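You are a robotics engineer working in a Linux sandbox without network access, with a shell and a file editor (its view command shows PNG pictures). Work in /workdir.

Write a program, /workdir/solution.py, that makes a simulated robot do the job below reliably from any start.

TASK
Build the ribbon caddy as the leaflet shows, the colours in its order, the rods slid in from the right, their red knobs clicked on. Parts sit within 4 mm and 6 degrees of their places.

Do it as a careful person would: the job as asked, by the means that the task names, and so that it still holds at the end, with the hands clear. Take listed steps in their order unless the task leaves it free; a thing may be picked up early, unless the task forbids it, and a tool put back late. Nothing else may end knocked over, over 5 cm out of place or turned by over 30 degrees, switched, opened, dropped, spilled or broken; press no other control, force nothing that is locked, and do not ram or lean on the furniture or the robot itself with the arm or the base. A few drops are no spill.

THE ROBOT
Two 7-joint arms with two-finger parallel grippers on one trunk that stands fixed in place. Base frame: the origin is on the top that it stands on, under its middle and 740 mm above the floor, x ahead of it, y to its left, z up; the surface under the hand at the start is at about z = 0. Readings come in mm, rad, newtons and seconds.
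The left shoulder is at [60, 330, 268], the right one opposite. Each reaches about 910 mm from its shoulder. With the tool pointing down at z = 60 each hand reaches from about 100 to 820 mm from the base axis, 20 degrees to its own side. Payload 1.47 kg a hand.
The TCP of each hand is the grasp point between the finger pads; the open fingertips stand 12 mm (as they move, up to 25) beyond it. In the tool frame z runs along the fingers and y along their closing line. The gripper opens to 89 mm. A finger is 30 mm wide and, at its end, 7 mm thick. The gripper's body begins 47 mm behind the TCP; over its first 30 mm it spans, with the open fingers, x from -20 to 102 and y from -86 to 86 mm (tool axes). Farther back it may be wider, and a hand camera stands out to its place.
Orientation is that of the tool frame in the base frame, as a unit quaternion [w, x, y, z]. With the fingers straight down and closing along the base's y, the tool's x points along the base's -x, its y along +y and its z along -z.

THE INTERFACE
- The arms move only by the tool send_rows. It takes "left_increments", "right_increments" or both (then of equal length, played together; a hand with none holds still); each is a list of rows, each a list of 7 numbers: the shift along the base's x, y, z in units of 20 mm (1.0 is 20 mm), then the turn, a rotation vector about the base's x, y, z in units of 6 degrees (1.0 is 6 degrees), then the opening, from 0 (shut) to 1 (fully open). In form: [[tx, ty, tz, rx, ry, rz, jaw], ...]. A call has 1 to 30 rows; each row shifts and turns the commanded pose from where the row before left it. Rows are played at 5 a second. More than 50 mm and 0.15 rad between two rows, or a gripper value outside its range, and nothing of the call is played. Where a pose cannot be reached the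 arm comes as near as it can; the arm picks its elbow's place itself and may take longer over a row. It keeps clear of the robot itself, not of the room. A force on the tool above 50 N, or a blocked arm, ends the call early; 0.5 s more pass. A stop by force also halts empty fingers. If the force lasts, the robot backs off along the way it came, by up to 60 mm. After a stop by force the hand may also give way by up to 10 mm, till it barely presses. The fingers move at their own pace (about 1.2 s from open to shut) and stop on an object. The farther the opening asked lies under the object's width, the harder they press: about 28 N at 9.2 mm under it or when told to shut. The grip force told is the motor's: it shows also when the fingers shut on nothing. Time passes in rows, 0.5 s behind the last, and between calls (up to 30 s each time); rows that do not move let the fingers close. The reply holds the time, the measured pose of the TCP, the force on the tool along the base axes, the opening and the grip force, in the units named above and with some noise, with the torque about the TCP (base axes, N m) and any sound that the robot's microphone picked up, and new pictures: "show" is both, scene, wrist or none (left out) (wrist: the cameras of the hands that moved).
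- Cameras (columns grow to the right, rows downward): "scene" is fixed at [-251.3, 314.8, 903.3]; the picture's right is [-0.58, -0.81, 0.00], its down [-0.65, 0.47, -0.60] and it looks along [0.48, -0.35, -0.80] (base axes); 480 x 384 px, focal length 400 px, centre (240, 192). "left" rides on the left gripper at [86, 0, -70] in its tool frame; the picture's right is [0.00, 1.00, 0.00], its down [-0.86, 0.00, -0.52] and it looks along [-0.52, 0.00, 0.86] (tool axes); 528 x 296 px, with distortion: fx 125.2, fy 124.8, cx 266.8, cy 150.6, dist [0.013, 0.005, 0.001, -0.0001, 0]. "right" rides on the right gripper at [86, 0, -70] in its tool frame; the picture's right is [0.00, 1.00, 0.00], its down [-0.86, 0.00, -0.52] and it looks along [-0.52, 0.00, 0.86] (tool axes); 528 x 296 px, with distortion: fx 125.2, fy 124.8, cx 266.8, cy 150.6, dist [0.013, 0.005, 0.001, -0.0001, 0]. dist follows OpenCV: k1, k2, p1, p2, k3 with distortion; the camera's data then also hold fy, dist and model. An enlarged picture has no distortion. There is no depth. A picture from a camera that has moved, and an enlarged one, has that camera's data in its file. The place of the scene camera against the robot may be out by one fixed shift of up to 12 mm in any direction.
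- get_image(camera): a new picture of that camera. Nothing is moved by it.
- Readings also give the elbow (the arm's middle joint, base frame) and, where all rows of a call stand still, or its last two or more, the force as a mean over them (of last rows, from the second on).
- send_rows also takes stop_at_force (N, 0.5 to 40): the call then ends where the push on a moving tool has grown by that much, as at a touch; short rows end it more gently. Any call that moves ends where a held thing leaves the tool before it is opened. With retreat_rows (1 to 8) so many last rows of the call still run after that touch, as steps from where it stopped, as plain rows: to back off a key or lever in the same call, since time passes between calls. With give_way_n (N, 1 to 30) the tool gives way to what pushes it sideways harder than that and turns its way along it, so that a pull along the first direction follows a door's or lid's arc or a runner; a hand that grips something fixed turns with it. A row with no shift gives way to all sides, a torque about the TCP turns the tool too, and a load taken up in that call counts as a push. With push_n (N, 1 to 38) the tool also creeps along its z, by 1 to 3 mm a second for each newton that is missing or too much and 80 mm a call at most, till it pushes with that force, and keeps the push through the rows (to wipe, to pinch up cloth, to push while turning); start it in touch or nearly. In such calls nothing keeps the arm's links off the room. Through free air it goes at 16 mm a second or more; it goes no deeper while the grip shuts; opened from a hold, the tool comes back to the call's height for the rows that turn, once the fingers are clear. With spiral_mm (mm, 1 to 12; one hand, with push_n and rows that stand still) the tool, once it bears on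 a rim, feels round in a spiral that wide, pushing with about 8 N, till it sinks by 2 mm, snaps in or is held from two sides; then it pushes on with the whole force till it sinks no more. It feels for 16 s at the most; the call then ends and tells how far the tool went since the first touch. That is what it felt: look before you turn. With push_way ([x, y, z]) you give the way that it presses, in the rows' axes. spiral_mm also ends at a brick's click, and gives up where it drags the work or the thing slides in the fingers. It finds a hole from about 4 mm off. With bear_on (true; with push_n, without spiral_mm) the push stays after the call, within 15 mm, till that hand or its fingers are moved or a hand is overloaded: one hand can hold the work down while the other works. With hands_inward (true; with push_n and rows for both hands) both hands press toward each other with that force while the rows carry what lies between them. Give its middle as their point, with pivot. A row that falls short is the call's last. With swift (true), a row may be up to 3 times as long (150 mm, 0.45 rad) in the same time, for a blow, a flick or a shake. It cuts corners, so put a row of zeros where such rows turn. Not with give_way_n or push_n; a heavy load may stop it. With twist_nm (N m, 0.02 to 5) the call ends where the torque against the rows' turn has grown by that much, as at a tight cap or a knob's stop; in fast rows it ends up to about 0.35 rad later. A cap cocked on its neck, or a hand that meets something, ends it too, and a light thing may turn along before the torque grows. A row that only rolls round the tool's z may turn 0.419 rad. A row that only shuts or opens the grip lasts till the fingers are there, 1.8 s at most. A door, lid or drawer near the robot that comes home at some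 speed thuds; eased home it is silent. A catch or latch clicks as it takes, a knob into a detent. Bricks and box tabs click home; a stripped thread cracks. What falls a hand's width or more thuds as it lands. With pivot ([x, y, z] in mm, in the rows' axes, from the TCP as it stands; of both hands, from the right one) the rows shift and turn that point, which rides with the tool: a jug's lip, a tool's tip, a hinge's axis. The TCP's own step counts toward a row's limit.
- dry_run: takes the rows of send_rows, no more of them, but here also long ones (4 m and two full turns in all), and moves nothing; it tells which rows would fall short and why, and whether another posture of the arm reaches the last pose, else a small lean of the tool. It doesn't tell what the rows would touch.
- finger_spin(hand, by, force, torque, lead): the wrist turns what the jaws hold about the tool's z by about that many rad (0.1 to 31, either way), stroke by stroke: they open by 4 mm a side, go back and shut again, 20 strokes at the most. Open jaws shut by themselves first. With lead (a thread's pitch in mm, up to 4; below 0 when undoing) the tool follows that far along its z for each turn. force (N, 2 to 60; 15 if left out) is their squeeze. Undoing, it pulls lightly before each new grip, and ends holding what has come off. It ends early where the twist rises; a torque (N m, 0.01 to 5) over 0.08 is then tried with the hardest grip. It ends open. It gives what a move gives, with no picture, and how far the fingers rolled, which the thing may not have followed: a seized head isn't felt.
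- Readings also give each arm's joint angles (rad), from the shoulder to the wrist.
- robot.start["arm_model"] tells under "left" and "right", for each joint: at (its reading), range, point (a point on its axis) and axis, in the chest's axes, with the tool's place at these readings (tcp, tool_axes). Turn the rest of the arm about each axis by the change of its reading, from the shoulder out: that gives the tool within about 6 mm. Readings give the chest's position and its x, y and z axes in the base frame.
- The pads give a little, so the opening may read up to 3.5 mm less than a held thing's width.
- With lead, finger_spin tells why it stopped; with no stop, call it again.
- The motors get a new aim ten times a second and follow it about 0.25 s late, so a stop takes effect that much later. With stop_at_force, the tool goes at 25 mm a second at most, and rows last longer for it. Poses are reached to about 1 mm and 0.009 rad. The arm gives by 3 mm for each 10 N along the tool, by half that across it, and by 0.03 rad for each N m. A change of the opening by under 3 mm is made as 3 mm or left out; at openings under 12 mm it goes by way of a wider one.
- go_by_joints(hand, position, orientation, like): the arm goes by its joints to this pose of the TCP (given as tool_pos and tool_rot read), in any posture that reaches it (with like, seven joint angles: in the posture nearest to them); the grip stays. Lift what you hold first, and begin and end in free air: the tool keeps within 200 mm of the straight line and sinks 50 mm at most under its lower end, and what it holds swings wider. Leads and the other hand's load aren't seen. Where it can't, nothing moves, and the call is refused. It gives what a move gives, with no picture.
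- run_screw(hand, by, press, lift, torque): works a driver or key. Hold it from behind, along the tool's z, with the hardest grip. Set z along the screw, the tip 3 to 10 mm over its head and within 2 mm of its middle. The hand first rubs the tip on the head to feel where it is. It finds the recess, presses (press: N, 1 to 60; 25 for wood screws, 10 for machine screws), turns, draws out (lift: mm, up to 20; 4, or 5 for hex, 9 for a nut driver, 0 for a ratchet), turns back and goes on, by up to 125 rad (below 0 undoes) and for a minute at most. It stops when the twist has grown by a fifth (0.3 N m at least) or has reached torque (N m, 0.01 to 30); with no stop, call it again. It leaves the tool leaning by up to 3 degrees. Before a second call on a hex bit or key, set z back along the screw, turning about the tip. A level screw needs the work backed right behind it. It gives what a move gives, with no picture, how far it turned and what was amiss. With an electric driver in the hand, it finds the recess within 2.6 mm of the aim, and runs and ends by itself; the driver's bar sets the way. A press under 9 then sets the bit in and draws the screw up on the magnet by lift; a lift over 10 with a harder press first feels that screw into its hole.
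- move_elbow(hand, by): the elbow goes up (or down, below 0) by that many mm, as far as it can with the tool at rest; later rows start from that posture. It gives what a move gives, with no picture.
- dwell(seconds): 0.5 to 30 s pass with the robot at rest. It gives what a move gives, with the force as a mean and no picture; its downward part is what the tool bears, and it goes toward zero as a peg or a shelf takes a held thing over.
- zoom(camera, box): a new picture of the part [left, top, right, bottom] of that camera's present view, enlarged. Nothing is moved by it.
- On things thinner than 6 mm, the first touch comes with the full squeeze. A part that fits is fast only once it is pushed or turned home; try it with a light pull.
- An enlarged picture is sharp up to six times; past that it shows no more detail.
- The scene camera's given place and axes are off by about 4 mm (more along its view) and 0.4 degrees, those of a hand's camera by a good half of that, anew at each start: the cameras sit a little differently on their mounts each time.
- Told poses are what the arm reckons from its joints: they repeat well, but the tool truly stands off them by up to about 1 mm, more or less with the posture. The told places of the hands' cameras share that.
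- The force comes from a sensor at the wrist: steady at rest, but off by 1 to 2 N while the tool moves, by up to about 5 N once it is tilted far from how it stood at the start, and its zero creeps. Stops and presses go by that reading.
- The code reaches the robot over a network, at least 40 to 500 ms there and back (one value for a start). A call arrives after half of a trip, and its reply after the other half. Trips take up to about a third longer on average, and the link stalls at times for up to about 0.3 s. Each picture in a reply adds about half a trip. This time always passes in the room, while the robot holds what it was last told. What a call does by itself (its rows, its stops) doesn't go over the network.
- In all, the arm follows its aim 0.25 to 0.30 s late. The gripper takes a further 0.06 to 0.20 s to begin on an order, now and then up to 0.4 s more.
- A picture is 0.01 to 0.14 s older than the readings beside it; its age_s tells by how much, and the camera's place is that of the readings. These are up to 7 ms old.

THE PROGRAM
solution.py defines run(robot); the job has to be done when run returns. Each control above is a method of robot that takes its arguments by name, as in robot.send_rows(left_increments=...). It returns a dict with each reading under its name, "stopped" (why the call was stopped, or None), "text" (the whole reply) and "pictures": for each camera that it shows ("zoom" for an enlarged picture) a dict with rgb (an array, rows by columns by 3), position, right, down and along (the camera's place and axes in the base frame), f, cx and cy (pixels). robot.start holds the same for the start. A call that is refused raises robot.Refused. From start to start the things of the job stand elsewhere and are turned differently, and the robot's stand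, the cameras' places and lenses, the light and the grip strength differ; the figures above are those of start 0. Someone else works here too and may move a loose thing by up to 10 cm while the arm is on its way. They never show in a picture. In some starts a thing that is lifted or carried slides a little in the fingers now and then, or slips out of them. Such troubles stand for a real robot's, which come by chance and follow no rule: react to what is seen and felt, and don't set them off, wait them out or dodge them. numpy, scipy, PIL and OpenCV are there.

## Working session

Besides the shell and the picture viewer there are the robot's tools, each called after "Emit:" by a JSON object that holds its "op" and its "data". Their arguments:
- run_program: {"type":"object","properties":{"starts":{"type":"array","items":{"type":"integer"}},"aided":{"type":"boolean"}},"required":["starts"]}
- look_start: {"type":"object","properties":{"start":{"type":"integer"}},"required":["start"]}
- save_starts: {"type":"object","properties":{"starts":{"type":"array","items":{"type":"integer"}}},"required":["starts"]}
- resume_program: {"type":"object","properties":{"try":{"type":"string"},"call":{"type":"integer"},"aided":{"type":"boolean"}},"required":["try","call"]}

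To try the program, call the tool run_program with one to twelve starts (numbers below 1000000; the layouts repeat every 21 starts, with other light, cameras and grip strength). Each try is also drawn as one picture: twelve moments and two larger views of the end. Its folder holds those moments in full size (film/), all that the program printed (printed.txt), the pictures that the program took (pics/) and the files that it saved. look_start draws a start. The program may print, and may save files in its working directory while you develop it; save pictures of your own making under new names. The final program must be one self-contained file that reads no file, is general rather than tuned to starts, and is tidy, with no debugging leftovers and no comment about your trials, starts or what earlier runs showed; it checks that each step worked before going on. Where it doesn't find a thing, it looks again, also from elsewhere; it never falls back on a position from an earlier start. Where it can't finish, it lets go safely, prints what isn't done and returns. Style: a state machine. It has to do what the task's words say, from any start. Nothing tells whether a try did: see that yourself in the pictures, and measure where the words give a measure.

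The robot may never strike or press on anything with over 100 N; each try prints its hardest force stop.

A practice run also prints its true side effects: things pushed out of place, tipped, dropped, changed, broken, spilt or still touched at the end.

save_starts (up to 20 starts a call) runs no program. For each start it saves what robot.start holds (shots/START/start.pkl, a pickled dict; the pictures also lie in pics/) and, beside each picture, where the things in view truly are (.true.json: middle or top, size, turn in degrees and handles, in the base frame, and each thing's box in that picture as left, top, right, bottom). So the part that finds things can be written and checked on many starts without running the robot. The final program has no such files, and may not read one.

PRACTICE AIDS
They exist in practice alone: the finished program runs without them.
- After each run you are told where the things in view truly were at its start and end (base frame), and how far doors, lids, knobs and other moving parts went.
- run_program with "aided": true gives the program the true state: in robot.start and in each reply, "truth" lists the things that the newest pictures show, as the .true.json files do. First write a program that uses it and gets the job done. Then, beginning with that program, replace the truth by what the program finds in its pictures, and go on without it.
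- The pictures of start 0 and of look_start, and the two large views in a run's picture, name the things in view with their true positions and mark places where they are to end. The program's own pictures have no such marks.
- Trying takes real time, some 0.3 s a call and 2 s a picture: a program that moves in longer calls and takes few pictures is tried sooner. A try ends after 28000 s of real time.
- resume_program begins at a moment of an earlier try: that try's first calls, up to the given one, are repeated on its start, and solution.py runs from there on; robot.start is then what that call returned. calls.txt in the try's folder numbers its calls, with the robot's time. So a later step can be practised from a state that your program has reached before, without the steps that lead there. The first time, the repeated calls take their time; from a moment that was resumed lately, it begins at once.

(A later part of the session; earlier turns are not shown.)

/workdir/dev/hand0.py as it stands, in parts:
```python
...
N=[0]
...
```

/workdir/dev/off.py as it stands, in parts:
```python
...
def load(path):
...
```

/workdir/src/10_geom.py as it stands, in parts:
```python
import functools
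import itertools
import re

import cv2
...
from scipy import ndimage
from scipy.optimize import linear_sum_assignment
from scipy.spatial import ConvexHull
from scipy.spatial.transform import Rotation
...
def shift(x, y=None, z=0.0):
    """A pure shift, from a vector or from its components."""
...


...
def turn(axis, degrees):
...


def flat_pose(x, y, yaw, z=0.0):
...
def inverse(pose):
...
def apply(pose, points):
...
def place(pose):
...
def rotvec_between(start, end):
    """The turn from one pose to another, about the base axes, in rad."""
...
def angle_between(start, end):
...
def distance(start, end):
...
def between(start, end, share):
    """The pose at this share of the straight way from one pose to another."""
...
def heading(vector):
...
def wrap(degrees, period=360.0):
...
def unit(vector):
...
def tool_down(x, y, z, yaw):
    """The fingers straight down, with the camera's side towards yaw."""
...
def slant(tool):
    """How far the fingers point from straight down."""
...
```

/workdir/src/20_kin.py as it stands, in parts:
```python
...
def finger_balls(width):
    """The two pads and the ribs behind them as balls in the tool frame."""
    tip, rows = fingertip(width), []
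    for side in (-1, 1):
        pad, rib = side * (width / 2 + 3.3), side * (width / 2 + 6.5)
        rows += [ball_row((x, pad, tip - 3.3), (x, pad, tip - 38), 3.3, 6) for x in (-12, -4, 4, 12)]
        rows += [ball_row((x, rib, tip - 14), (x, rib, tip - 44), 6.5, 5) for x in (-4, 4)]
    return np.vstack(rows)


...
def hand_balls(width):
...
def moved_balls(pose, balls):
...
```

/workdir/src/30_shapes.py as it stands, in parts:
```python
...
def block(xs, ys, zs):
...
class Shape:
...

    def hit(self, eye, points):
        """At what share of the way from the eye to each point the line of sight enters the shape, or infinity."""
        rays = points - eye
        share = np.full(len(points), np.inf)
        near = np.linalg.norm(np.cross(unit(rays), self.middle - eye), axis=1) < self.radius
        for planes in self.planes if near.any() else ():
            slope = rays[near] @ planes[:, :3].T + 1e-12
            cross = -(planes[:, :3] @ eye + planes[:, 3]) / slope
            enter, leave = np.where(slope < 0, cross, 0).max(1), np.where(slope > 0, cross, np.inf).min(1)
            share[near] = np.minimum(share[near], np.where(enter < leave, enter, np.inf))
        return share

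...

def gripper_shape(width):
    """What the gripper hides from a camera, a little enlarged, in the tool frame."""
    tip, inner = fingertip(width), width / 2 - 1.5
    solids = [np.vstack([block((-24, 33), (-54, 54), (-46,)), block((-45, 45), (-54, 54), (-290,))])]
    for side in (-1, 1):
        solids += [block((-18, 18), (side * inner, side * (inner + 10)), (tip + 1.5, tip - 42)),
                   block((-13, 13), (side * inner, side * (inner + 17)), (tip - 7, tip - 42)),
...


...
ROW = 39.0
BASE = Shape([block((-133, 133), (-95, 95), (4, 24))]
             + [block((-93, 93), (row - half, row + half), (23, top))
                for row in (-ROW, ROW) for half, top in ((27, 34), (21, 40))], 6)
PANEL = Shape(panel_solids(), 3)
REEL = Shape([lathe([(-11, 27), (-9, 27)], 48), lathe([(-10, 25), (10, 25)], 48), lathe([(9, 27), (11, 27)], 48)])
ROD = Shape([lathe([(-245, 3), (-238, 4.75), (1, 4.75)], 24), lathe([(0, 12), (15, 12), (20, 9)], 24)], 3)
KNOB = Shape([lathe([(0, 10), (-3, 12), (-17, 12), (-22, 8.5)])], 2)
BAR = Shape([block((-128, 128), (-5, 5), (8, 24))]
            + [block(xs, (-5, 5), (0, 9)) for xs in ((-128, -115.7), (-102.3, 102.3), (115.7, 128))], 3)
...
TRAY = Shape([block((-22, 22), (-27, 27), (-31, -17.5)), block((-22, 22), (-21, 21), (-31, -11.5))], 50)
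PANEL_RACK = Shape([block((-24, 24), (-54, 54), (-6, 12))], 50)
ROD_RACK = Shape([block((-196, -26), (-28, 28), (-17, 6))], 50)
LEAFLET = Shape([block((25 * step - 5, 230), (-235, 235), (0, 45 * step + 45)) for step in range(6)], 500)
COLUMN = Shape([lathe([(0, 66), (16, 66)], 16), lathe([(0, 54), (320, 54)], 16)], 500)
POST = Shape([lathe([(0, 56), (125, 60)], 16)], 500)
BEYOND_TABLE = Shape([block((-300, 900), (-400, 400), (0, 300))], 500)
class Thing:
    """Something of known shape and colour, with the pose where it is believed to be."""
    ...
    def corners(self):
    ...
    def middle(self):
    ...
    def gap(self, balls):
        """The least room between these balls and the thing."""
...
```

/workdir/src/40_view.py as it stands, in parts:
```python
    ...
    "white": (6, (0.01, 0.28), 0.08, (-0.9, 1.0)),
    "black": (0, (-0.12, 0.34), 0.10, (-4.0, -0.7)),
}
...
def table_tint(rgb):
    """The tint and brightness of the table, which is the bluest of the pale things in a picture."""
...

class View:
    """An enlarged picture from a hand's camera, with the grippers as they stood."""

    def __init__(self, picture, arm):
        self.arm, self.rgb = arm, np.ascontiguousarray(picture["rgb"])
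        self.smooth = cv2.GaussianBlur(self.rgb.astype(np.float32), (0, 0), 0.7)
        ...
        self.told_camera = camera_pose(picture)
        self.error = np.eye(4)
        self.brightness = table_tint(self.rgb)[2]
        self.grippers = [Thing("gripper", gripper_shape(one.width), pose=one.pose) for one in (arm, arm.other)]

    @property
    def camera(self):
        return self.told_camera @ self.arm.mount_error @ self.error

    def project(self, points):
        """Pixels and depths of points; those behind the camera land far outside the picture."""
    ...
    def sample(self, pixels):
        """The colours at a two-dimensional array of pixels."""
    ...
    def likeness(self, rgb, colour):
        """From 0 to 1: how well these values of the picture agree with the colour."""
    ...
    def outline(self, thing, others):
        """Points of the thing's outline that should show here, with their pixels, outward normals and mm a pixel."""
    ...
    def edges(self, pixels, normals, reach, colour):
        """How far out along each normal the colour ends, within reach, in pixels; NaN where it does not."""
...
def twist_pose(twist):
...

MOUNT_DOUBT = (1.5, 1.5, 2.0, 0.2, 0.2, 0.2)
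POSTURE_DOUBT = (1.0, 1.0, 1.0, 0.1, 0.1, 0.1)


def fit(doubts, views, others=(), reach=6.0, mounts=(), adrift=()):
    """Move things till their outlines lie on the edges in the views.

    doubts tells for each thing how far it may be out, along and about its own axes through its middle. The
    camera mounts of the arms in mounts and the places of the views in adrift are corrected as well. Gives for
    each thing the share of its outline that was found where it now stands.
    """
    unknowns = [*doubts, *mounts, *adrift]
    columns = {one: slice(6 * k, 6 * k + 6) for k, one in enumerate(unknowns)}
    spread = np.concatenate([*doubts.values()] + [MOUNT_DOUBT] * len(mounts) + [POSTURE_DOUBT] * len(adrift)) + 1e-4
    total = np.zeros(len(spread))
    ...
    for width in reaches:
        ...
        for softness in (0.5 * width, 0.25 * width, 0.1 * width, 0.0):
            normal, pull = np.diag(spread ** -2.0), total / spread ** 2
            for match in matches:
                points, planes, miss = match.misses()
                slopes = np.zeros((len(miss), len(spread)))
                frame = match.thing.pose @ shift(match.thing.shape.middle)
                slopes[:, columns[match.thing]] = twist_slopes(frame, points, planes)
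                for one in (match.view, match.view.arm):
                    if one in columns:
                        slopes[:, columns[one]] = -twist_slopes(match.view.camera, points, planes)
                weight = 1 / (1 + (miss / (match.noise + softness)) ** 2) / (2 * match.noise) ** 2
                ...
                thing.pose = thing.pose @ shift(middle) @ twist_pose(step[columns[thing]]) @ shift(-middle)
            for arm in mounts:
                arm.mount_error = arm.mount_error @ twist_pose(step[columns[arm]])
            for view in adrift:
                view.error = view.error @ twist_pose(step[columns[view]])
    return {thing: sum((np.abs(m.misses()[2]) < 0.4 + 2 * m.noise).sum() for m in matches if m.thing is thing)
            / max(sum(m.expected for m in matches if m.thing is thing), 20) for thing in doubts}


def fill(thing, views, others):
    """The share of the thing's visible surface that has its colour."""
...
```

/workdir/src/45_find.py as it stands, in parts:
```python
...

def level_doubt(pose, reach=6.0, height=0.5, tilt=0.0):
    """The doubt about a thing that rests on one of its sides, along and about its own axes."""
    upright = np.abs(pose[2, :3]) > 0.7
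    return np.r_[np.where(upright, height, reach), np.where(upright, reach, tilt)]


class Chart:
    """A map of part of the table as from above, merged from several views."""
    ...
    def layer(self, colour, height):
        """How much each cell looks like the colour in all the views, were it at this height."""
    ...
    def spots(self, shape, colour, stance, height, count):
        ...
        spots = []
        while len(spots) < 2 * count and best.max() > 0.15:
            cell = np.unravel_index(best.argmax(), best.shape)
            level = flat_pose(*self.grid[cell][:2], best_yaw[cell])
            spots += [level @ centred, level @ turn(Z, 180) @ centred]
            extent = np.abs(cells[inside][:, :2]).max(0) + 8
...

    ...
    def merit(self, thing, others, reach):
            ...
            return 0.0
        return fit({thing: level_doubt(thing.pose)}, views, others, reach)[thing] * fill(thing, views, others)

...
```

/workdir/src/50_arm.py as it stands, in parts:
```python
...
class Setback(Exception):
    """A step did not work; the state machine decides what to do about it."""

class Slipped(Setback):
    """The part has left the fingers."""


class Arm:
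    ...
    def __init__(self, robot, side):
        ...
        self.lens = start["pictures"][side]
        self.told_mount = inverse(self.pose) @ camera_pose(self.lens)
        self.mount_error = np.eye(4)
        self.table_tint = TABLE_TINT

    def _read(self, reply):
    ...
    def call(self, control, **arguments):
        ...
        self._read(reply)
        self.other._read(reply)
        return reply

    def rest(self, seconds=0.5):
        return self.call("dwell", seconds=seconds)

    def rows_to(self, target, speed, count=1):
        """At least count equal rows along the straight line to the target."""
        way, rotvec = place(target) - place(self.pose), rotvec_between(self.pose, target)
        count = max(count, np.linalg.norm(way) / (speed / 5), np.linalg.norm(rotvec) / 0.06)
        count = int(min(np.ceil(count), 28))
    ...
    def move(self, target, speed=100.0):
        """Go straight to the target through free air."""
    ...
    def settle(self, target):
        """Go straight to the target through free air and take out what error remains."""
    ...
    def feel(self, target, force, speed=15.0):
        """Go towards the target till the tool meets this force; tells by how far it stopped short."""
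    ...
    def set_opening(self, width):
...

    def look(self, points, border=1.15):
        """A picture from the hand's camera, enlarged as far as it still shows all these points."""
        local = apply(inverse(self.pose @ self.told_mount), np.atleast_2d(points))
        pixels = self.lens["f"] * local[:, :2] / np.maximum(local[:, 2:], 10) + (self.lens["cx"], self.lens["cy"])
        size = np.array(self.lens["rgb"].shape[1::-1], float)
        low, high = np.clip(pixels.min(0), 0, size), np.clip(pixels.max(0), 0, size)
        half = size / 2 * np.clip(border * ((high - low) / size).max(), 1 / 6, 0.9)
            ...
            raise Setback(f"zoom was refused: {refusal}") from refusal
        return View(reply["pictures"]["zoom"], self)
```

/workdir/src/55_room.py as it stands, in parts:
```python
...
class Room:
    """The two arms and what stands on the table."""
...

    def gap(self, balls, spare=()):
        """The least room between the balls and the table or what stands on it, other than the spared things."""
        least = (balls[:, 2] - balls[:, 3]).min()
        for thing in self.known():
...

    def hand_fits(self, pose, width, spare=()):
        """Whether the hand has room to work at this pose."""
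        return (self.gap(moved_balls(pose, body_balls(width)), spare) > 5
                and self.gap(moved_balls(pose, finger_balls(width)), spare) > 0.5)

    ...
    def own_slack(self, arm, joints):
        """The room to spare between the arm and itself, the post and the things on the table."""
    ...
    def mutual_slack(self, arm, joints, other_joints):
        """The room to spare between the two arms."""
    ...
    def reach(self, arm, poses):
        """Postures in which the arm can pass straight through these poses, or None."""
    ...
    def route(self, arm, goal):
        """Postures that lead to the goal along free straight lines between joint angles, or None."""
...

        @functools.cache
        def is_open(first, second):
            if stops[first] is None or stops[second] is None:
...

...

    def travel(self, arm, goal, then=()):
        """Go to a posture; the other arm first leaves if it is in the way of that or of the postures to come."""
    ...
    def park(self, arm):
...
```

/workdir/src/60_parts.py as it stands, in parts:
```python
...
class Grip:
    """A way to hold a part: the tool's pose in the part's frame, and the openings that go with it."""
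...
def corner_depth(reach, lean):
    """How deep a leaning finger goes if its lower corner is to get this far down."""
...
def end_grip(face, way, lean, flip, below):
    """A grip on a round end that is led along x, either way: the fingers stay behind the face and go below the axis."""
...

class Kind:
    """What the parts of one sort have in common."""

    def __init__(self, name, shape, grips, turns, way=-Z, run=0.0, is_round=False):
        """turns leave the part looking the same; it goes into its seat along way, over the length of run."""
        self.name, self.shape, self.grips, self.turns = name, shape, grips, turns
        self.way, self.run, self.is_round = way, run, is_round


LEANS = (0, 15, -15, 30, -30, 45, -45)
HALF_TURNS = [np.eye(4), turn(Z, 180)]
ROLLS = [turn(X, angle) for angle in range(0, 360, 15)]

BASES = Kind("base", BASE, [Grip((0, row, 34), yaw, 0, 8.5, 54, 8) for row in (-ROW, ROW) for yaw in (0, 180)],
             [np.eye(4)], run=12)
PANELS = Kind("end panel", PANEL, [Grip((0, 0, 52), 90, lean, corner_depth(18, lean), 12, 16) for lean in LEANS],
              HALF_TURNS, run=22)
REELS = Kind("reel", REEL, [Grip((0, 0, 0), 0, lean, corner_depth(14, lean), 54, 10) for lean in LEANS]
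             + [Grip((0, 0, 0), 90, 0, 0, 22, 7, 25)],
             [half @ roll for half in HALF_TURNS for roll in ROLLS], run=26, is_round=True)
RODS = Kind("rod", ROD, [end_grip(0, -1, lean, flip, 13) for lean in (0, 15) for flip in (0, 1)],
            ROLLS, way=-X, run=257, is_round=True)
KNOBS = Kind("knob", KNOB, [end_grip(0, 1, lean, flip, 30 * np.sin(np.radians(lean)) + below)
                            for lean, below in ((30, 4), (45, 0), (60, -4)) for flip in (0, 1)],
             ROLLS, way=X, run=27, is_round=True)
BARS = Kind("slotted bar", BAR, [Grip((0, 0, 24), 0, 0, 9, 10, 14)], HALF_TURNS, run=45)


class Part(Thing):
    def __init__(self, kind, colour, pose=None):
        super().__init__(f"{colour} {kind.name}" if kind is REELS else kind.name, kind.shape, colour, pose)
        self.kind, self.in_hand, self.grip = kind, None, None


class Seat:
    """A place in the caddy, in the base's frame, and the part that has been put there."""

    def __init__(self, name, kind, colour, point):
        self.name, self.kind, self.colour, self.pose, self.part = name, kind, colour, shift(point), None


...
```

View /tmp/a.png

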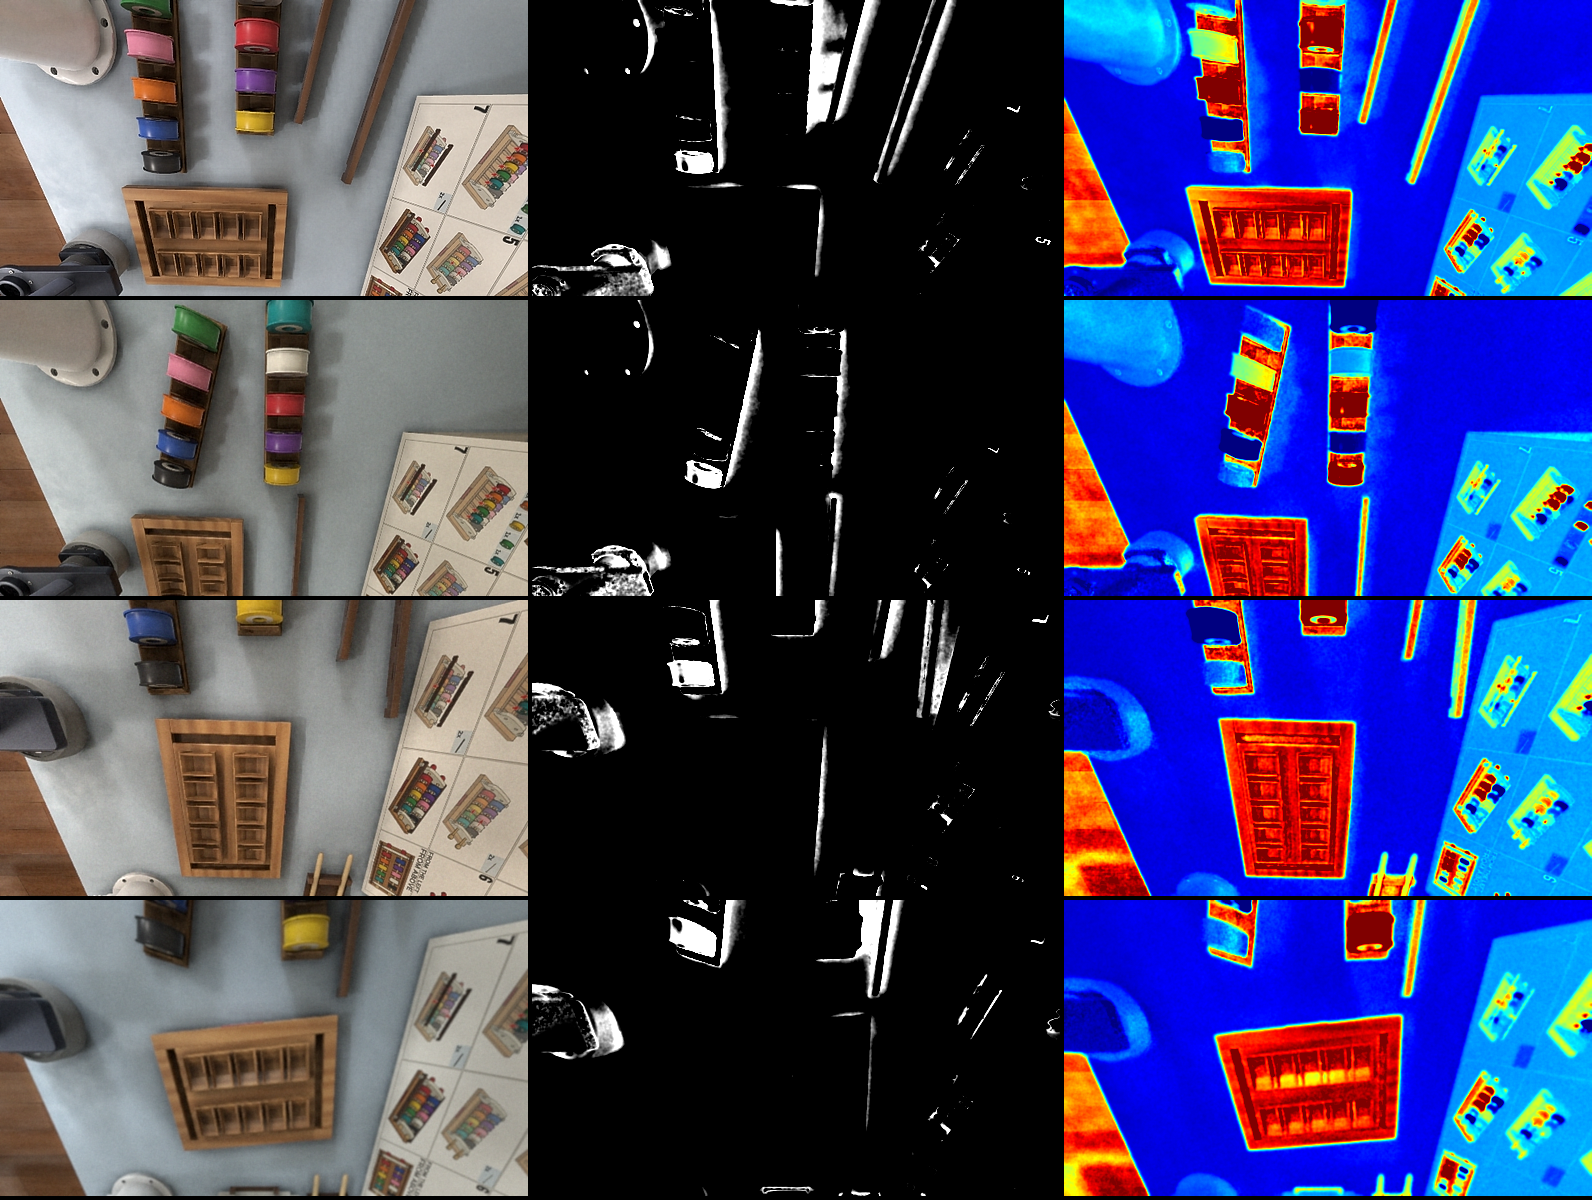

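```bash
cd /workdir && python3 - <<'E'
s=open('src/40_view.py').read()
s=s.replace('"black": (0, (-0.12, 0.34), 0.10, (-4.0, -0.7))','"black": (0, (0.00, 0.34), 0.10, (-4.0, -0.8))')
s=s.replace('''class View:
    """An enlarged picture from a hand's camera, with the grippers as they stood."""

    def __init__(self, picture, arm):
''','''class Offset:
    """How a camera truly stands off its told pose, with the doubt about that along and about its axes."""

    MOUNT, POSTURE = (1.5, 1.5, 2.0, 0.2, 0.2, 0.2), (1.0, 1.0, 1.0, 0.1, 0.1, 0.1)

    def __init__(self, doubt):
        self.pose, self.doubt = np.eye(4), doubt


class View:
    """An enlarged picture from a hand's camera, with the grippers as they stood."""

    def __init__(self, picture, arm, offset=None):
''').replace('        self.error = np.eye(4)\n','        self.offset = offset or Offset(Offset.POSTURE)\n').replace('self.arm.mount_error @ self.error','self.arm.mount.pose @ self.offset.pose')
s=s.replace('''MOUNT_DOUBT = (1.5, 1.5, 2.0, 0.2, 0.2, 0.2)
POSTURE_DOUBT = (1.0, 1.0, 1.0, 0.1, 0.1, 0.1)


''','').replace('reach=6.0, mounts=(), adrift=()):','reach=6.0, offsets=()):').replace('''    camera mounts of the arms in mounts and the places of the views in adrift are corrected as well. Gives for
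    each thing the share of its outline that was found where it now stands.''','''    given offsets of cameras are corrected as well. Gives for each thing the share of its outline that was found
    where it now stands.''').replace('[*doubts, *mounts, *adrift]','[*doubts, *offsets]').replace('[*doubts.values()] + [MOUNT_DOUBT] * len(mounts) + [POSTURE_DOUBT] * len(adrift)','[*doubts.values(), *(offset.doubt for offset in offsets)]').replace('''                for one in (match.view, match.view.arm):
                    if one in columns:
                        slopes[:, columns[one]]''','''                for offset in (match.view.offset, match.view.arm.mount):
                    if offset in columns:
                        slopes[:, columns[offset]]''').replace('''            for arm in mounts:
                arm.mount_error = arm.mount_error @ twist_pose(step[columns[arm]])
            for view in adrift:
                view.error = view.error @ twist_pose(step[columns[view]])
''','''            for offset in offsets:
                offset.pose = offset.pose @ twist_pose(step[columns[offset]])
''')
open('src/40_view.py','w').write(s)

s=open('src/45_find.py').read()
s=s.replace('''def level_doubt(pose, reach=6.0, height=0.5, tilt=0.0):
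    """The doubt about a thing that rests on one of its sides, along and about its own axes."""
    upright = np.abs(pose[2, :3]) > 0.7
    return np.r_[np.where(upright, height, reach), np.where(upright, reach, tilt)]
''','''def plane_doubt(normal, within_plane, across, tilt):
    """The doubt, along and about a thing's axes, if it can only slide and turn in the plane with this normal."""
    along = np.outer(normal, normal)
    flat = np.eye(3) - along
    return block_diag(within_plane ** 2 * flat + across ** 2 * along, tilt ** 2 * flat + within_plane ** 2 * along)


def level_doubt(thing, within_plane=6.0, across=0.5, tilt=0.0):
    return plane_doubt(thing.pose[2, :3], within_plane, across, tilt)
''').replace('level_doubt(thing.pose)','level_doubt(thing)')
s=s.replace('while len(spots) < 2 * count and','yaws = (0, 180) if shape.radius > 50 else (0, 40, -40, 90, 180)\n        while len(spots) < len(yaws) * count and').replace('spots += [level @ centred, level @ turn(Z, 180) @ centred]','spots += [level @ turn(Z, yaw) @ centred for yaw in yaws]')
open('src/45_find.py','w').write(s)

s=open('src/40_view.py').read()
s=s.replace('''        self.pose, self.doubt = np.eye(4), doubt
''','''        self.pose, self.doubt = np.eye(4), np.diag(np.square(spread))
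''').replace('def __init__(self, doubt):','def __init__(self, spread):')
s=s.replace('''    spread = np.concatenate([*doubts.values(), *(offset.doubt for offset in offsets)]) + 1e-4
    total = np.zeros(len(spread))
''','''    total = np.zeros(6 * len(unknowns))
    doubt = block_diag(*doubts.values(), *(offset.doubt for offset in offsets))
    stiffness = np.linalg.inv(doubt + 1e-8 * np.eye(len(total)))
''').replace('np.diag(spread ** -2.0), total / spread ** 2','stiffness.copy(), stiffness @ total').replace('np.zeros((len(miss), len(spread)))','np.zeros((len(miss), len(total)))').replace('''    doubts tells for each thing how far it may be out, along and about its own axes through its middle. The
''','''    doubts holds for each thing the covariance of its pose, along and about its own axes through its middle. The
''')
open('src/40_view.py','w').write(s)
s=open('src/10_geom.py').read()
s=s.replace('from scipy.optimize import linear_sum_assignment\n','from scipy.linalg import block_diag\n').replace('import re\n','').replace('import functools','import enum\nimport functools')
open('src/10_geom.py','w').write(s)
s=open('src/30_shapes.py').read()
s=s.replace('def gripper_shape(width):','@functools.cache\ndef gripper_shape(width):').replace('''    def hit(self, eye, points):
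        back =''','''    def lowest(self):
        return apply(self.pose, self.shape.corners)[:, 2].min()

    def hit(self, eye, points):
        back =''')
open('src/30_shapes.py','w').write(s)
s=open('src/40_view.py').read()
s=s.replace('[Thing("gripper", gripper_shape(one.width), pose=one.pose) for one in (arm, arm.other)]','[arm.gripper(), arm.other.gripper()]')
open('src/40_view.py','w').write(s)
s=open('src/50_arm.py').read()
s=s.replace('self.mount_error = np.eye(4)','self.mount = Offset(Offset.MOUNT)').replace('border=1.15):','border=1.15, offset=None):').replace('["zoom"], self)','["zoom"], self, offset)')
s=s.replace('''        self.other._read(reply)
        return reply
''','''        self.other._read(reply)
        for arm in (self, self.other):
            if arm.load and arm.width < arm.load.grip.width - 5:
                part, arm.load = arm.load, None
                raise Lost(part, "slipped out of the fingers")
        return reply

    def gripper(self):
        return Thing("gripper", gripper_shape(round(self.width)), pose=self.pose)
''').replace('''class Slipped(Setback):
    """The part has left the fingers."""
''','''class Lost(Setback):
    """A part is not where it was believed to be."""

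    def __init__(self, part, how):
        super().__init__(f"the {part.name} {how}")
        self.part = part
''').replace('''    def look(self''','''    def pixels(self, points, pose):
        """Roughly where the hand's camera would show these points, with the tool at this pose."""
        local = apply(inverse(pose @ self.told_mount), np.atleast_2d(points))
        return self.lens["f"] * local[:, :2] / np.maximum(local[:, 2:], 10) + (self.lens["cx"], self.lens["cy"])

    def look(self''').replace('''        local = apply(inverse(self.pose @ self.told_mount), np.atleast_2d(points))
        pixels = self.lens["f"] * local[:, :2] / np.maximum(local[:, 2:], 10) + (self.lens["cx"], self.lens["cy"])
        size = np.array(self.lens["rgb"].shape[1::-1], float)
''','''        pixels, size = self.pixels(points, self.pose), self.picture_size
''').replace('''        self.told_mount =''','''        self.picture_size = np.array(self.lens["rgb"].shape[1::-1], float)
        self.told_mount =''')
open('src/50_arm.py','w').write(s)

s=open('src/60_parts.py').read()
a=s.index('class Kind');
s=s[:a]+'''class Kind:
    """What the parts of one sort have in common."""

    def __init__(self, name, shape, grips, turns, stance, holder=None, way=-Z, run=0.0):
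        """The turns leave a part looking the same. It waits in its stance, which comes with the height at which it
        is best told from above, perhaps in a holder. It goes into its seat along way, over the length of run."""
        self.name, self.shape, self.grips, self.turns = name, shape, grips, turns
        self.stance, self.holder, self.way, self.run = stance, holder, way, run


LEANS = (0, 15, -15, 30, -30, 45, -45)
HALF_TURNS = [np.eye(4), turn(Z, 180)]
ROLLS = [turn(X, angle) for angle in range(0, 360, 15)]

BASES = Kind("base", BASE, [Grip((0, row, 34), yaw, 0, 8.5, 53, 9) for row in (-ROW, ROW) for yaw in (0, 180)],
             [np.eye(4)], (np.eye(4), 22))
PANELS = Kind("end panel", PANEL, [Grip((0, 0, 52), 90, lean, corner_depth(18, lean), 12, 16) for lean in LEANS],
              HALF_TURNS, (shift(0, 0, 6), 68), PANEL_RACK, run=24)
REELS = Kind("reel", REEL, [Grip((0, 0, 0), 0, lean, corner_depth(13, lean), 54, 10) for lean in LEANS]
             + [Grip((0, 0, 0), 90, 0, 0, 22, 8, 30)],
             [half @ roll for half in HALF_TURNS for roll in ROLLS], (shift(0, 0, 31), 46), TRAY, run=30)
RODS = Kind("rod", ROD, [end_grip(0, -1, lean, flip, 13) for lean in (0, 15) for flip in (0, 1)],
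            ROLLS, (shift(0, 0, 17), 17), ROD_RACK, way=-X, run=262)
KNOBS = Kind("knob", KNOB, [end_grip(0, 1, lean, flip, 30 * np.sin(np.radians(lean)) + below)
                            for lean, below in ((30, 4), (45, 0), (60, -4), (90, -15)) for flip in (0, 1)],
             ROLLS, (turn(Y, 90), 13), way=X, run=30)
BARS = Kind("slotted bar", BAR, [Grip((x, 0, 24), 0, lean, corner_depth(9 + abs(lean) / 5, lean), 10, 14)
                                 for x in (-19, 19) for lean in LEANS], HALF_TURNS, (np.eye(4), 20), run=45)


class Part(Thing):
    """A part of the caddy; its pose is None while it is not known where it is."""

    def __init__(self, kind, colour, pose=None):
        super().__init__(f"{colour} {kind.name}" if kind is REELS else kind.name, kind.shape, colour, pose)
        self.kind, self.in_hand, self.grip = kind, None, None
        self.holder = Thing("holder", kind.holder)


class Spot:
    """A place to put a part down on the table."""

    def __init__(self, pose):
        self.pose, self.way, self.run = pose, -Z, 15.0


class Seat:
    """A place in the caddy, and the part that has been put there."""

    def __init__(self, name, kind, colour, base, point):
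        self.name, self.kind, self.colour, self.base, self.point = name, kind, colour, base, point
        self.run, self.part = kind.run, None

    @property
    def pose(self):
        return self.base.pose @ shift(self.point)

    @property
    def way(self):
        return self.base.pose[:3, :3] @ self.kind.way


def leaflet_seats(base):
    """The seats in the order of the leaflet's steps, seen from the side of the base with the red label."""
    rows = (("back", 1, ("blue", "purple", "pink", "white", "black")),
            ("front", -1, ("red", "orange", "yellow", "green", "teal")))
    seats = [Seat(f"{end} panel", PANELS, "cream", base, (x, 0, 12)) for end, x in (("left", -109), ("right", 109))]
    seats += [Seat(f"{colour} reel", REELS, colour, base, (38 * k - 76, side * ROW, 51.5))
              for _, side, colours in rows for k, colour in enumerate(colours)]
    seats += [Seat(f"{row} rod", RODS, "beech", base, (115, side * ROW, 53)) for row, side, _ in rows]
    seats += [Seat(f"{row} knob", KNOBS, "red", base, (-115, side * ROW, 52.6)) for row, side, _ in rows]
    return seats + [Seat(f"{row} bar", BARS, "walnut", base, (0, side * 80, 28)) for row, side, _ in rows]


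'''
open('src/60_parts.py','w').write(s)
E
cat > src/65_eyes.py <<'E'
# ---------------------------------------------------------------------------
# Looking: the survey of the table, the search for parts and close measurements
# ---------------------------------------------------------------------------

def around(azimuths, ranges):
    """Places for a camera relative to what it looks at, each with a cost: azimuths come with theirs."""
    return [(cost + (out + up) / 10, apply(turn(Z, azimuth), (out, 0, up)))
            for azimuth, cost in azimuths for out, up in ranges]


class Eyes:
    """Takes the hands' cameras to where they see best, and tells from their pictures where the parts are."""

    SURE, DOUBTFUL = 0.55, 0.15

    def __init__(self, room):
        self.room, self.views = room, []
        self.low, self.high = np.array([-70.0, -860]), np.array([720.0, 860])
        upright = turn(Y, -90)
        self.screens = [Thing("post", POST, pose=upright)]
        self.screens += [Thing("column", COLUMN, pose=shift(*arm.kinematics.shoulder[:2]) @ upright)
                         for arm in room.arms]

    def in_sight(self):
        """What may hide a part."""
        return self.screens + [thing for thing in self.room.known() if thing.colour]

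    def chart(self, views, point=None, size=0.0):
        if point is None:
            return Chart(views, self.low, self.high, self.screens)
        return Chart(views, np.maximum(point[:2] - size, self.low), np.minimum(point[:2] + size, self.high),
                     self.screens)

    def go_and_see(self, point, places, arms=None, then=()):
        """Take a free hand to the cheapest of the places from which it sees the point; gives that arm.

        It keeps clear of the postures in then, which the other arm is about to take.
        """
        room, options = self.room, []
        for arm in arms or [arm for arm in room.arms if not arm.load]:
            blinds = self.screens + [arm.other.gripper()]
            for cost, offset in places:
                if any(blind.hit(point + offset, point[None])[0] < 0.85 for blind in blinds):
                    continue
                for yaw in range(0, 360, 30):
                    tool = tool_down(*(point + offset), heading(offset) + yaw) @ shift(-place(arm.told_mount))
                    pixel = arm.pixels(point, tool)[0] / arm.picture_size
                    to_fingers = unit(-offset) @ unit(place(tool) - point - offset)
                    if np.abs(pixel - 0.5).max() < 0.36 and pixel[1] < 0.55:
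                        options.append((cost + 150 * max(to_fingers - 0.6, 0) + distance(tool, arm.pose) / 40
                                        + angle_between(tool, arm.pose) / 40, arm, tool))
        for _, arm, tool in sorted(options, key=lambda option: option[0]):
            joints = next(arm.kinematics.postures(tool), None) if room.gap(moved_balls(
                tool, hand_balls(arm.width))) > room.TRAVEL_GAP else None
            others = [arm.other.joints, *then] if arms or arm.other.load else [arm.other.parked]
            if joints is None or min(room.own_slack(arm, joints),
                                     *(room.mutual_slack(arm, joints, other) for other in others)) < 5:
                continue
            if not (arms or arm.other.load) or room.route(arm, joints):
                room.travel(arm, joints)
                arm.rest()
                return arm
        raise Setback("no hand can get to a place to look from")

    def survey(self):
        """Picture the whole table from above, each hand its own side."""
        room, self.views = self.room, []
        for arm in room.arms:
            for x, y in ((360, 690), (230, 570), (400, 440), (290, 310), (190, 170), (400, 130), (240, 20)):
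                out = arm.outward
                postures = room.reach(arm, [tool_down(x, out * (y - 86), 370, out * 90)])
                if postures and not arm.load:
                    room.travel(arm, postures[0])
                    arm.rest()
                    self.views.append(arm.look([(x, out * (y + 125), 0), (x, out * (y - 350), 0)], 1.0))
            inner = [table_tint(view.rgb)[:2] for view in self.views
                     if view.arm is arm and abs(view.camera[1, 3]) < 450]
            arm.table_tint = np.median(inner, axis=0) if inner else arm.table_tint

    def find_furniture(self):
        """Find the table's ends and the leaflet, to keep both the search and the hands off them."""
        chart = self.chart(self.views)
        ys = chart.grid[0, :, 1][(chart.layer("table", 0) > 0.4).mean(0) > 0.25]
        if not len(ys):
            raise Setback("the table was not recognised")
        self.low[1], self.high[1] = ys.min(), ys.max()
        self.room.things += [Thing("beyond the table", BEYOND_TABLE, pose=shift(0, y))
                             for y in (ys.min() - 470, ys.max() + 430)]
        paper = (chart.layer("cream", 8) > 0.4) & (chart.grid[..., 0] > 420)
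        paper &= (chart.grid[..., 1] > ys.min() + 100) & (chart.grid[..., 1] < ys.max() - 100)
        labels, count = ndimage.label(ndimage.binary_closing(ndimage.binary_opening(paper, iterations=2), iterations=4))
        if count:
            cells = chart.grid[labels == 1 + np.bincount(labels.ravel())[1:].argmax()]
            front = cells[cells[:, 0] < cells[:, 0].min() + 50]
            pose = shift(front[:, 0].min(), (front[:, 1].min() + front[:, 1].max()) / 2)
            self.screens.append(Thing("leaflet", LEAFLET, pose=pose))
            self.room.things.append(self.screens[-1])

    def calibrate(self, base):
        """Learn how the cameras sit on their mounts, by turning each above the base."""
        room, views = self.room, []
        for arm in room.arms[::-1]:
            azimuth = heading(base.middle() - arm.kinematics.shoulder)
            for yaw in (135, 45, -45, -135):
                postures = room.reach(arm, [tool_down(*base.middle()[:2], 230, azimuth + arm.outward * yaw)])
                if postures:
                    room.travel(arm, postures[0])
                    arm.rest()
                    views.append(arm.look(base.corners(), 1.08))
        mounts = [arm.mount for arm in room.arms]
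        if fit({base: level_doubt(base, across=0)}, views, self.in_sight(), 8, mounts)[base] < 0.8:
            for mount in mounts:
                mount.pose = np.eye(4)
            raise Lost(base, "was not where it had been seen")

    def read_label(self, base):
        """Make the base's front the long side that bears the red label."""
        for half in sorted(HALF_TURNS, key=lambda half: (base.pose @ half)[0, 1]):
            pose = base.pose @ half
            front = heading(-pose[:3, 1])
            places = around([(front + off, abs(off)) for off in range(-60, 61, 20)], ((150, 200), (90, 200), (200, 260)))
            try:
                arm = self.go_and_see(apply(pose, (0, -95, 14)), places)
            except Setback:
                continue
            label = apply(pose, block(np.linspace(-20, 20, 15), (-95,), np.linspace(10.5, 17.5, 5)))
            view = arm.look(label, 2.0)
            if view.likeness(view.sample(view.project(label)[0][None]), "label").mean() > 0.3:
                base.pose = pose
                return
        raise Lost(base, "shows no label")

    def close_views(self, point):
        """Two pictures of the surroundings of a point, from above and from opposite sides."""
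        views, azimuths = [], [(azimuth, 0) for azimuth in range(0, 360, 45)]
        for _ in range(2):
            arm = self.go_and_see(point, around(azimuths, ((50, 240), (120, 260), (200, 300))))
            views.append(arm.look(point + block((-120, 120), (-120, 120), (0,)), 1.0))
            seen_from = heading(place(views[0].camera) - point)
            azimuths = [(seen_from + 180 + off, abs(off) / 4) for off in range(-120, 121, 30)]
        return views

    def find(self, part, stances, chart=None):
        """Find the part in the survey, looking more closely at doubtful places; tells whether it was found."""
        part.pose = None
        found = (chart or self.chart(self.views)).find(part.shape, part.colour, stances, 2, self.in_sight())
        for merit, pose in found:
            if self.DOUBTFUL < merit < self.SURE:
                point = apply(pose, part.shape.middle)
                closer = self.chart(self.close_views(point), point, part.shape.radius + 60)
                merit, pose = (closer.find(part.shape, part.colour, stances, 1, self.in_sight()) or [(0, None)])[0]
            if merit >= self.SURE:
                part.pose = pose
                return True
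        return False

    def confirm(self, part, view, reach):
        """Fit a part that should be resting in view."""
        others = self.in_sight()
        share = fit({part: level_doubt(part, reach)}, [view], others, reach)[part]
        if share < 0.55 or fill(part, [view], others) < 0.4:
            raise Lost(part, "is not where it had been seen")

    def measure(self, part, base, doubt, views, reach=5.0):
        """Fit the part and the base in the same pictures, so that the errors of the arms drop out."""
        offsets = list({view.offset for view in views} - {views[0].offset})
        doubts = {base: level_doubt(base, 2.0, 0.7, 0.15), part: doubt}
        return fit(doubts, views, self.in_sight(), reach, offsets)


E
cat > src/70_plan.py <<'E'
# ---------------------------------------------------------------------------
# Planning: which hand takes a part, by which grip, and where it can be put
# ---------------------------------------------------------------------------

CARRY_HEIGHT = 108.0


def hover_over(tool, rise):
    """Where the open fingers come from and go back to: higher by rise, in the plane of their pads."""
    closing = tool[:3, 1]
    way = Z - closing * closing[2] - 0.5 * tool[:3, 2]
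    return shift(way * rise / way[2]) @ tool


class Plan:
    """One hand's move of one part: the grip, as turned at either end, and the postures on the way in there."""

    def __init__(self, part, goal, arm, grip, turns, postures):
        self.part, self.goal, self.arm, self.grip = part, goal, arm, grip
        self.first_turn, self.last_turn = turns
        self.pick_postures, self.put_postures = postures

    def grasp(self):
        return self.part.pose @ self.first_turn @ self.grip.pose

    def hover(self):
        return hover_over(self.grasp(), CARRY_HEIGHT - self.part.lowest())

    def tool(self, back):
        """The tool's pose that has the held part this far short of its goal."""
        return shift(-back * self.goal.way) @ self.goal.pose @ self.last_turn @ inverse(self.part.in_hand)


class Planner:
    MOST_SLANT = 66.0

    def __init__(self, room):
        self.room = room

    def pick_postures(self, arm, part, grip, tool):
        poses = [between(hover_over(tool, CARRY_HEIGHT - part.lowest()), tool, share) for share in (0, 0.5, 0.8, 1)]
        fits = all(self.room.hand_fits(pose, grip.opening, [part]) for pose in poses[::-1])
        return self.room.reach(arm, poses) if fits else None

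    def put_postures(self, arm, part, grip, tool, goal):
        entry = shift(-goal.run * goal.way) @ tool
        lowest = apply(shift(-goal.run * goal.way) @ goal.pose, part.shape.corners)[:, 2].min()
        poses = [shift(0, 0, CARRY_HEIGHT + 8 - lowest) @ entry]
        poses += [between(entry, tool, share) for share in np.linspace(0, 1, 2 + int(goal.run / 70))]
        fits = all(self.room.hand_fits(pose, grip.width + 5, [part], part.kind is BARS) for pose in poses[::-1])
        return self.room.reach(arm, poses) if fits else None

    @staticmethod
    def strain(joints):
        """A cost for postures that are near a limit or hold the elbow out."""
        return 10 * abs(joints[2]) + 30 * max(abs(joints[6]) - 2.4, 0) + 60 * max(joints[3] - 2.9, 0)

    def plan(self, part, goal, arms=None):
        """The easiest plan that takes the part to the goal in one grip, or None."""
        turns, options = part.kind.turns, []
        for grip in part.kind.grips:
            firsts, lasts = ([(slant(pose @ one @ grip.pose), k) for k, one in enumerate(turns)
                              if slant(pose @ one @ grip.pose) < self.MOST_SLANT] for pose in (part.pose, goal.pose))
            for arm in arms or self.room.arms:
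                stretch = sum(abs(np.linalg.norm((place(pose) - arm.kinematics.shoulder)[:2]) - 380) / 20
                              for pose in (part.pose, goal.pose))
                options += [(stretch + grip.penalty + first_slant + 1.2 * last_slant, arm, grip, first, last)
                            for first_slant, first in firsts for last_slant, last in lasts]

        @functools.cache
        def pick(arm, grip, k):
            return self.pick_postures(arm, part, grip, part.pose @ turns[k] @ grip.pose)

        @functools.cache
        def put(arm, grip, k):
            return self.put_postures(arm, part, grip, goal.pose @ turns[k] @ grip.pose, goal)

        best, least = None, np.inf
        for cost, arm, grip, first, last in sorted(options, key=lambda option: option[0]):
            if cost < least and put(arm, grip, last) and pick(arm, grip, first):
                postures = pick(arm, grip, first), put(arm, grip, last)
                start, end = postures[0][-1], postures[1][-1]
                cost += self.strain(start) + self.strain(end) + 2 * abs(start[6] - end[6])
                if cost < least:
                    best, least = Plan(part, goal, arm, grip, (turns[first], turns[last]), postures), cost
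        return best

    def free_spots(self, part, poses, gap):
        """Those of the poses at which the part would stand clear of all else, each with the room around it."""
        for pose in poses:
            balls = moved_balls(pose, part.shape.balls)
            room = self.room.gap(balls, [part], table=False)
            if room > gap:
                yield pose, room

    def base_spots(self, base):
        """Where to build, best first: the label towards the robot, within easy reach of both hands."""
        def cost(pose, room):
            x, y, _ = place(pose)
            return (abs(x - 345) / 3 + abs(y - 20) / 8 + abs(wrap(heading(pose[:3, 1])))
                    + 2 * max(35 - room, 0) + 35 * (pose is not base.pose))

        poses = [flat_pose(x, y, yaw) for x in range(230, 410, 15) for y in range(-220, 241, 15)
                 for yaw in (-105, -90, -75)]
        poses += [base.pose] if abs(heading(base.pose[:3, 1])) < 20 else []
        return [pose for pose, _ in sorted(self.free_spots(base, poses, 6), key=lambda spot: cost(*spot))]

    def relay(self, part, seat, arms):
        """A plan that puts the part down where one grip can take it on to its seat, or None."""
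        stance = part.kind.stance[0]
        stance = shift(0, 0, -apply(stance, part.shape.corners)[:, 2].min()) @ stance
        poses = [flat_pose(x, y, yaw) @ stance for x in range(150, 480, 30) for y in range(-400, 401, 30)
                 for yaw in (0, 90)]
        handy = np.mean([arm.kinematics.shoulder for arm in arms], axis=0) * (0, 0.4, 0) + (380, 0, 0)
        spots = sorted(self.free_spots(part, poses, 30),
                       key=lambda spot: np.linalg.norm(place(spot[0]) - handy) - 3 * min(spot[1], 70))
        present = part.pose
        for pose, _ in spots[:40]:
            part.pose = pose
            onward = self.plan(part, seat, arms)
            part.pose = present
            plan = onward and self.plan(part, Spot(pose))
            if plan:
                return plan
        return None


E
python3 - <<'E'
s=open('/workdir/src/55_room.py').read()
s=s.replace('def gap(self, balls, spare=()):','def gap(self, balls, spare=(), table=True):').replace('least = (balls[:, 2] - balls[:, 3]).min()','least = (balls[:, 2] - balls[:, 3]).min() if table else 100.0')
s=s.replace('''    def hand_fits(self, pose, width, spare=()):
        """Whether the hand has room to work at this pose."""''','''    def hand_fits(self, pose, width, spare=(), may_touch=False):
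        """Whether the hand has room to work at this pose."""''').replace('finger_balls(width)), spare) > 0.5)','finger_balls(width)), spare) > (-5 if may_touch else 0.3))')
open('/workdir/src/55_room.py','w').write(s)
s=open('/workdir/src/20_kin.py').read()
s=s.replace('for x in (-4, 4)]','for x in (-3, 3)]')
open('/workdir/src/20_kin.py','w').write(s)
E
cat > src/80_job.py <<'E'
# ---------------------------------------------------------------------------
# The job, as a state machine
# ---------------------------------------------------------------------------

class State(enum.Enum):
    """Each state is carried out by the method of Job with its name, which gives the next state."""

    SURVEY = enum.auto()
    CALIBRATE = enum.auto()
    FIND_PARTS = enum.auto()
    CHOOSE = enum.auto()
    APPROACH = enum.auto()
    GRASP = enum.auto()
    CARRY = enum.auto()
    ALIGN = enum.auto()
    LOWER = enum.auto()
    SLIDE_ROD = enum.auto()
    CLICK_KNOB = enum.auto()
    SLOT_BAR = enum.auto()
    RELEASE = enum.auto()
    VERIFY = enum.auto()
    RECOVER = enum.auto()
    FINISH = enum.auto()
    DONE = enum.auto()


class Job:
    def __init__(self, robot):
        self.room = Room(robot)
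        self.eyes, self.planner = Eyes(self.room), Planner(self.room)
        self.base = Part(BASES, "oak")
        self.seats = leaflet_seats(self.base)
        self.parts = [Part(seat.kind, seat.colour) for seat in self.seats]
        self.room.things += [self.base, *self.parts, *(part.holder for part in self.parts if part.kind.holder)]
        self.base_is_set = False
        self.plan = self.setback = None

    def step(self, state):
        try:
            return getattr(self, state.name.lower())()
        except Setback as setback:
            print(f"{state.name}: {setback}")
            self.setback = setback
            return State.DONE if state is State.FINISH else State.RECOVER

    def loose_parts(self):
        return [part for part in self.parts if all(seat.part is not part for seat in self.seats)]

    def follow_base(self):
        for seat in self.seats:
            if seat.part:
                seat.part.pose = seat.pose

    def survey(self):
        self.eyes.survey()
        self.eyes.find_furniture()
        if not self.eyes.find(self.base, [BASES.stance]):
            raise Lost(self.base, "was not found")
        return State.CALIBRATE

    def calibrate(self):
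        self.eyes.calibrate(self.base)
        return State.FIND_PARTS

    def find_parts(self):
        chart = self.eyes.chart(self.eyes.views)
        for part in sorted(self.parts, key=lambda part: (part.colour == "black", part.kind is KNOBS)):
            if self.eyes.find(part, [part.kind.stance], chart):
                part.holder.pose = part.pose
        self.eyes.read_label(self.base)
        return State.CHOOSE

    def choose(self):
        planner = self.planner
        if not self.base_is_set:
            for pose in planner.base_spots(self.base)[:30]:
                self.base_is_set = pose is self.base.pose
                if self.base_is_set:
                    return State.CHOOSE
                self.plan = planner.plan(self.base, Spot(pose))
                if self.plan:
                    return State.APPROACH
            raise Setback("the base cannot be turned to face the robot")
        seat = next((seat for seat in self.seats if not seat.part), None)
        if seat is None:
            return State.FINISH
        parts = [part for part in self.loose_parts() if (part.kind, part.colour) == (seat.kind, seat.colour)]
        known = sorted((part for part in parts if part.pose is not None), key=lambda part: distance(part.pose, seat.pose))
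        if not known:
            raise Lost(parts[0], "has not been found")
        arms = [self.room.left] if seat.kind is KNOBS else self.room.arms
        plans = (make(part, seat, arms) for make in (planner.plan, planner.relay) for part in known)
        self.plan = next(filter(None, plans), None)
        if not self.plan:
            raise Setback(f"no grip takes the {seat.name} to its seat")
        return State.APPROACH

    def approach(self):
        plan, arm, part = self.plan, self.plan.arm, self.plan.part
        self.room.travel(arm, plan.pick_postures[0], plan.pick_postures)
        arm.set_opening(plan.grip.opening)
        self.eyes.confirm(part, arm.look(part.corners(), 1.3), 7)
        arm.move(between(plan.hover(), plan.grasp(), 0.5))
        self.eyes.confirm(part, arm.look(part.corners(), 1.2), 3)
        return State.GRASP

    def grasp(self):
        plan, arm, part = self.plan, self.plan.arm, self.plan.part
        hover, grasp = plan.hover(), plan.grasp()
        if arm.feel(grasp, 8, 25) > 2.5:
            raise Lost(part, "could not be reached by the fingers")
        arm.set_opening(0)
        if abs(arm.width - plan.grip.width + 1) > 3:
            raise Lost(part, "was not gripped")
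        part.in_hand, part.grip, arm.load = inverse(arm.pose) @ part.pose @ plan.first_turn, plan.grip, part
        arm.move(shift(0, 0, 25) @ arm.pose, 40)
        arm.move(hover)
        return State.CARRY

    def carry(self):
        plan = self.plan
        self.room.travel(plan.arm, plan.put_postures[0], plan.put_postures)
        return State.ALIGN

    def align(self):
        plan, arm, part, base = self.plan, self.plan.arm, self.plan.part, self.base
        arm.move(plan.tool(plan.goal.run))
        if isinstance(plan.goal, Spot):
            return State.LOWER
        both = np.vstack([part.corners(), base.corners()])
        focus = apply(part.pose, (-235, 0, 0)) if part.kind is RODS else part.middle()
        detail = focus + block((-30, 30), (-30, 30), (-30, 30))
        views = [arm.look(both, 1.05)]
        if part.kind in (REELS, KNOBS):
            views.append(arm.look(detail, 1.0, views[-1].offset))
        if part.kind is not REELS:
            closing = heading(arm.pose[:3, 1])
            azimuths = [(closing + off, abs(abs(wrap(off, 180)) - 20)) for off in range(0, 360, 20)]
            self.eyes.go_and_see(focus, around(azimuths, ((170, 140), (150, 190), (230, 180), (300, 240))), [arm.other],
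                                 plan.put_postures)
            views.append(arm.other.look(both, 1.05))
            if part.kind in (RODS, KNOBS):
                views.append(arm.other.look(detail, 1.0, views[-1].offset))
        shares = self.eyes.measure(part, base, plane_doubt(part.in_hand[1, :3], 4.0, 0.5, 0.5), views)
        part.in_hand = inverse(arm.pose) @ part.pose
        self.follow_base()
        arm.settle(plan.tool(plan.goal.run - 8))
        return {RODS: State.SLIDE_ROD, KNOBS: State.CLICK_KNOB, BARS: State.SLOT_BAR}.get(part.kind, State.LOWER)

    def lower(self):
        plan = self.plan
        short = plan.arm.feel(plan.tool(-3), 11 if plan.part is self.base else 5, 12) - 3
        if short > 2:
            raise Setback(f"the {plan.part.name} stopped {short:.0f} mm short")
        return State.RELEASE

    def slide_rod(self):
        plan = self.plan
        short = plan.arm.feel(plan.tool(-2), 6, 25) - 2
        if short > 2:
            raise Setback(f"the {plan.part.name} stopped {short:.0f} mm short")
        return State.RELEASE

    def click_knob(self):
        plan, arm, room = self.plan, self.plan.arm, self.room
        backer = arm.other
        behind = plan.goal.pose @ shift(230 + 20 + 13, 0, 6)
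        for yaw in (90, -90):
            poses = [behind @ tool_down(x, 0, z, yaw) for x, z in ((10, 90), (10, 0), (-4, 0))]
            postures = room.reach(backer, poses)
            if postures:
                break
        room.travel(backer, postures[0])
        backer.set_opening(0)
        backer.feel(poses[1], 6, 25)
        backer.feel(poses[2], 3, 8)
        arm.feel(plan.tool(-6), 4, 8)
        arm.feel(plan.tool(-20), 30, 5)
        arm.rest(1)
        arm.feel(plan.tool(6), 3, 3)
        backer.move(poses[1])
        backer.move(poses[0])
        return State.RELEASE

    def slot_bar(self):
        plan = self.plan
        plan.arm.feel(plan.tool(-3), 5, 12)
        return State.RELEASE

    def release(self):
        plan, arm, part = self.plan, self.plan.arm, self.plan.part
        arm.load, part.pose = None, plan.goal.pose
        arm.set_opening(plan.grip.width + 5)
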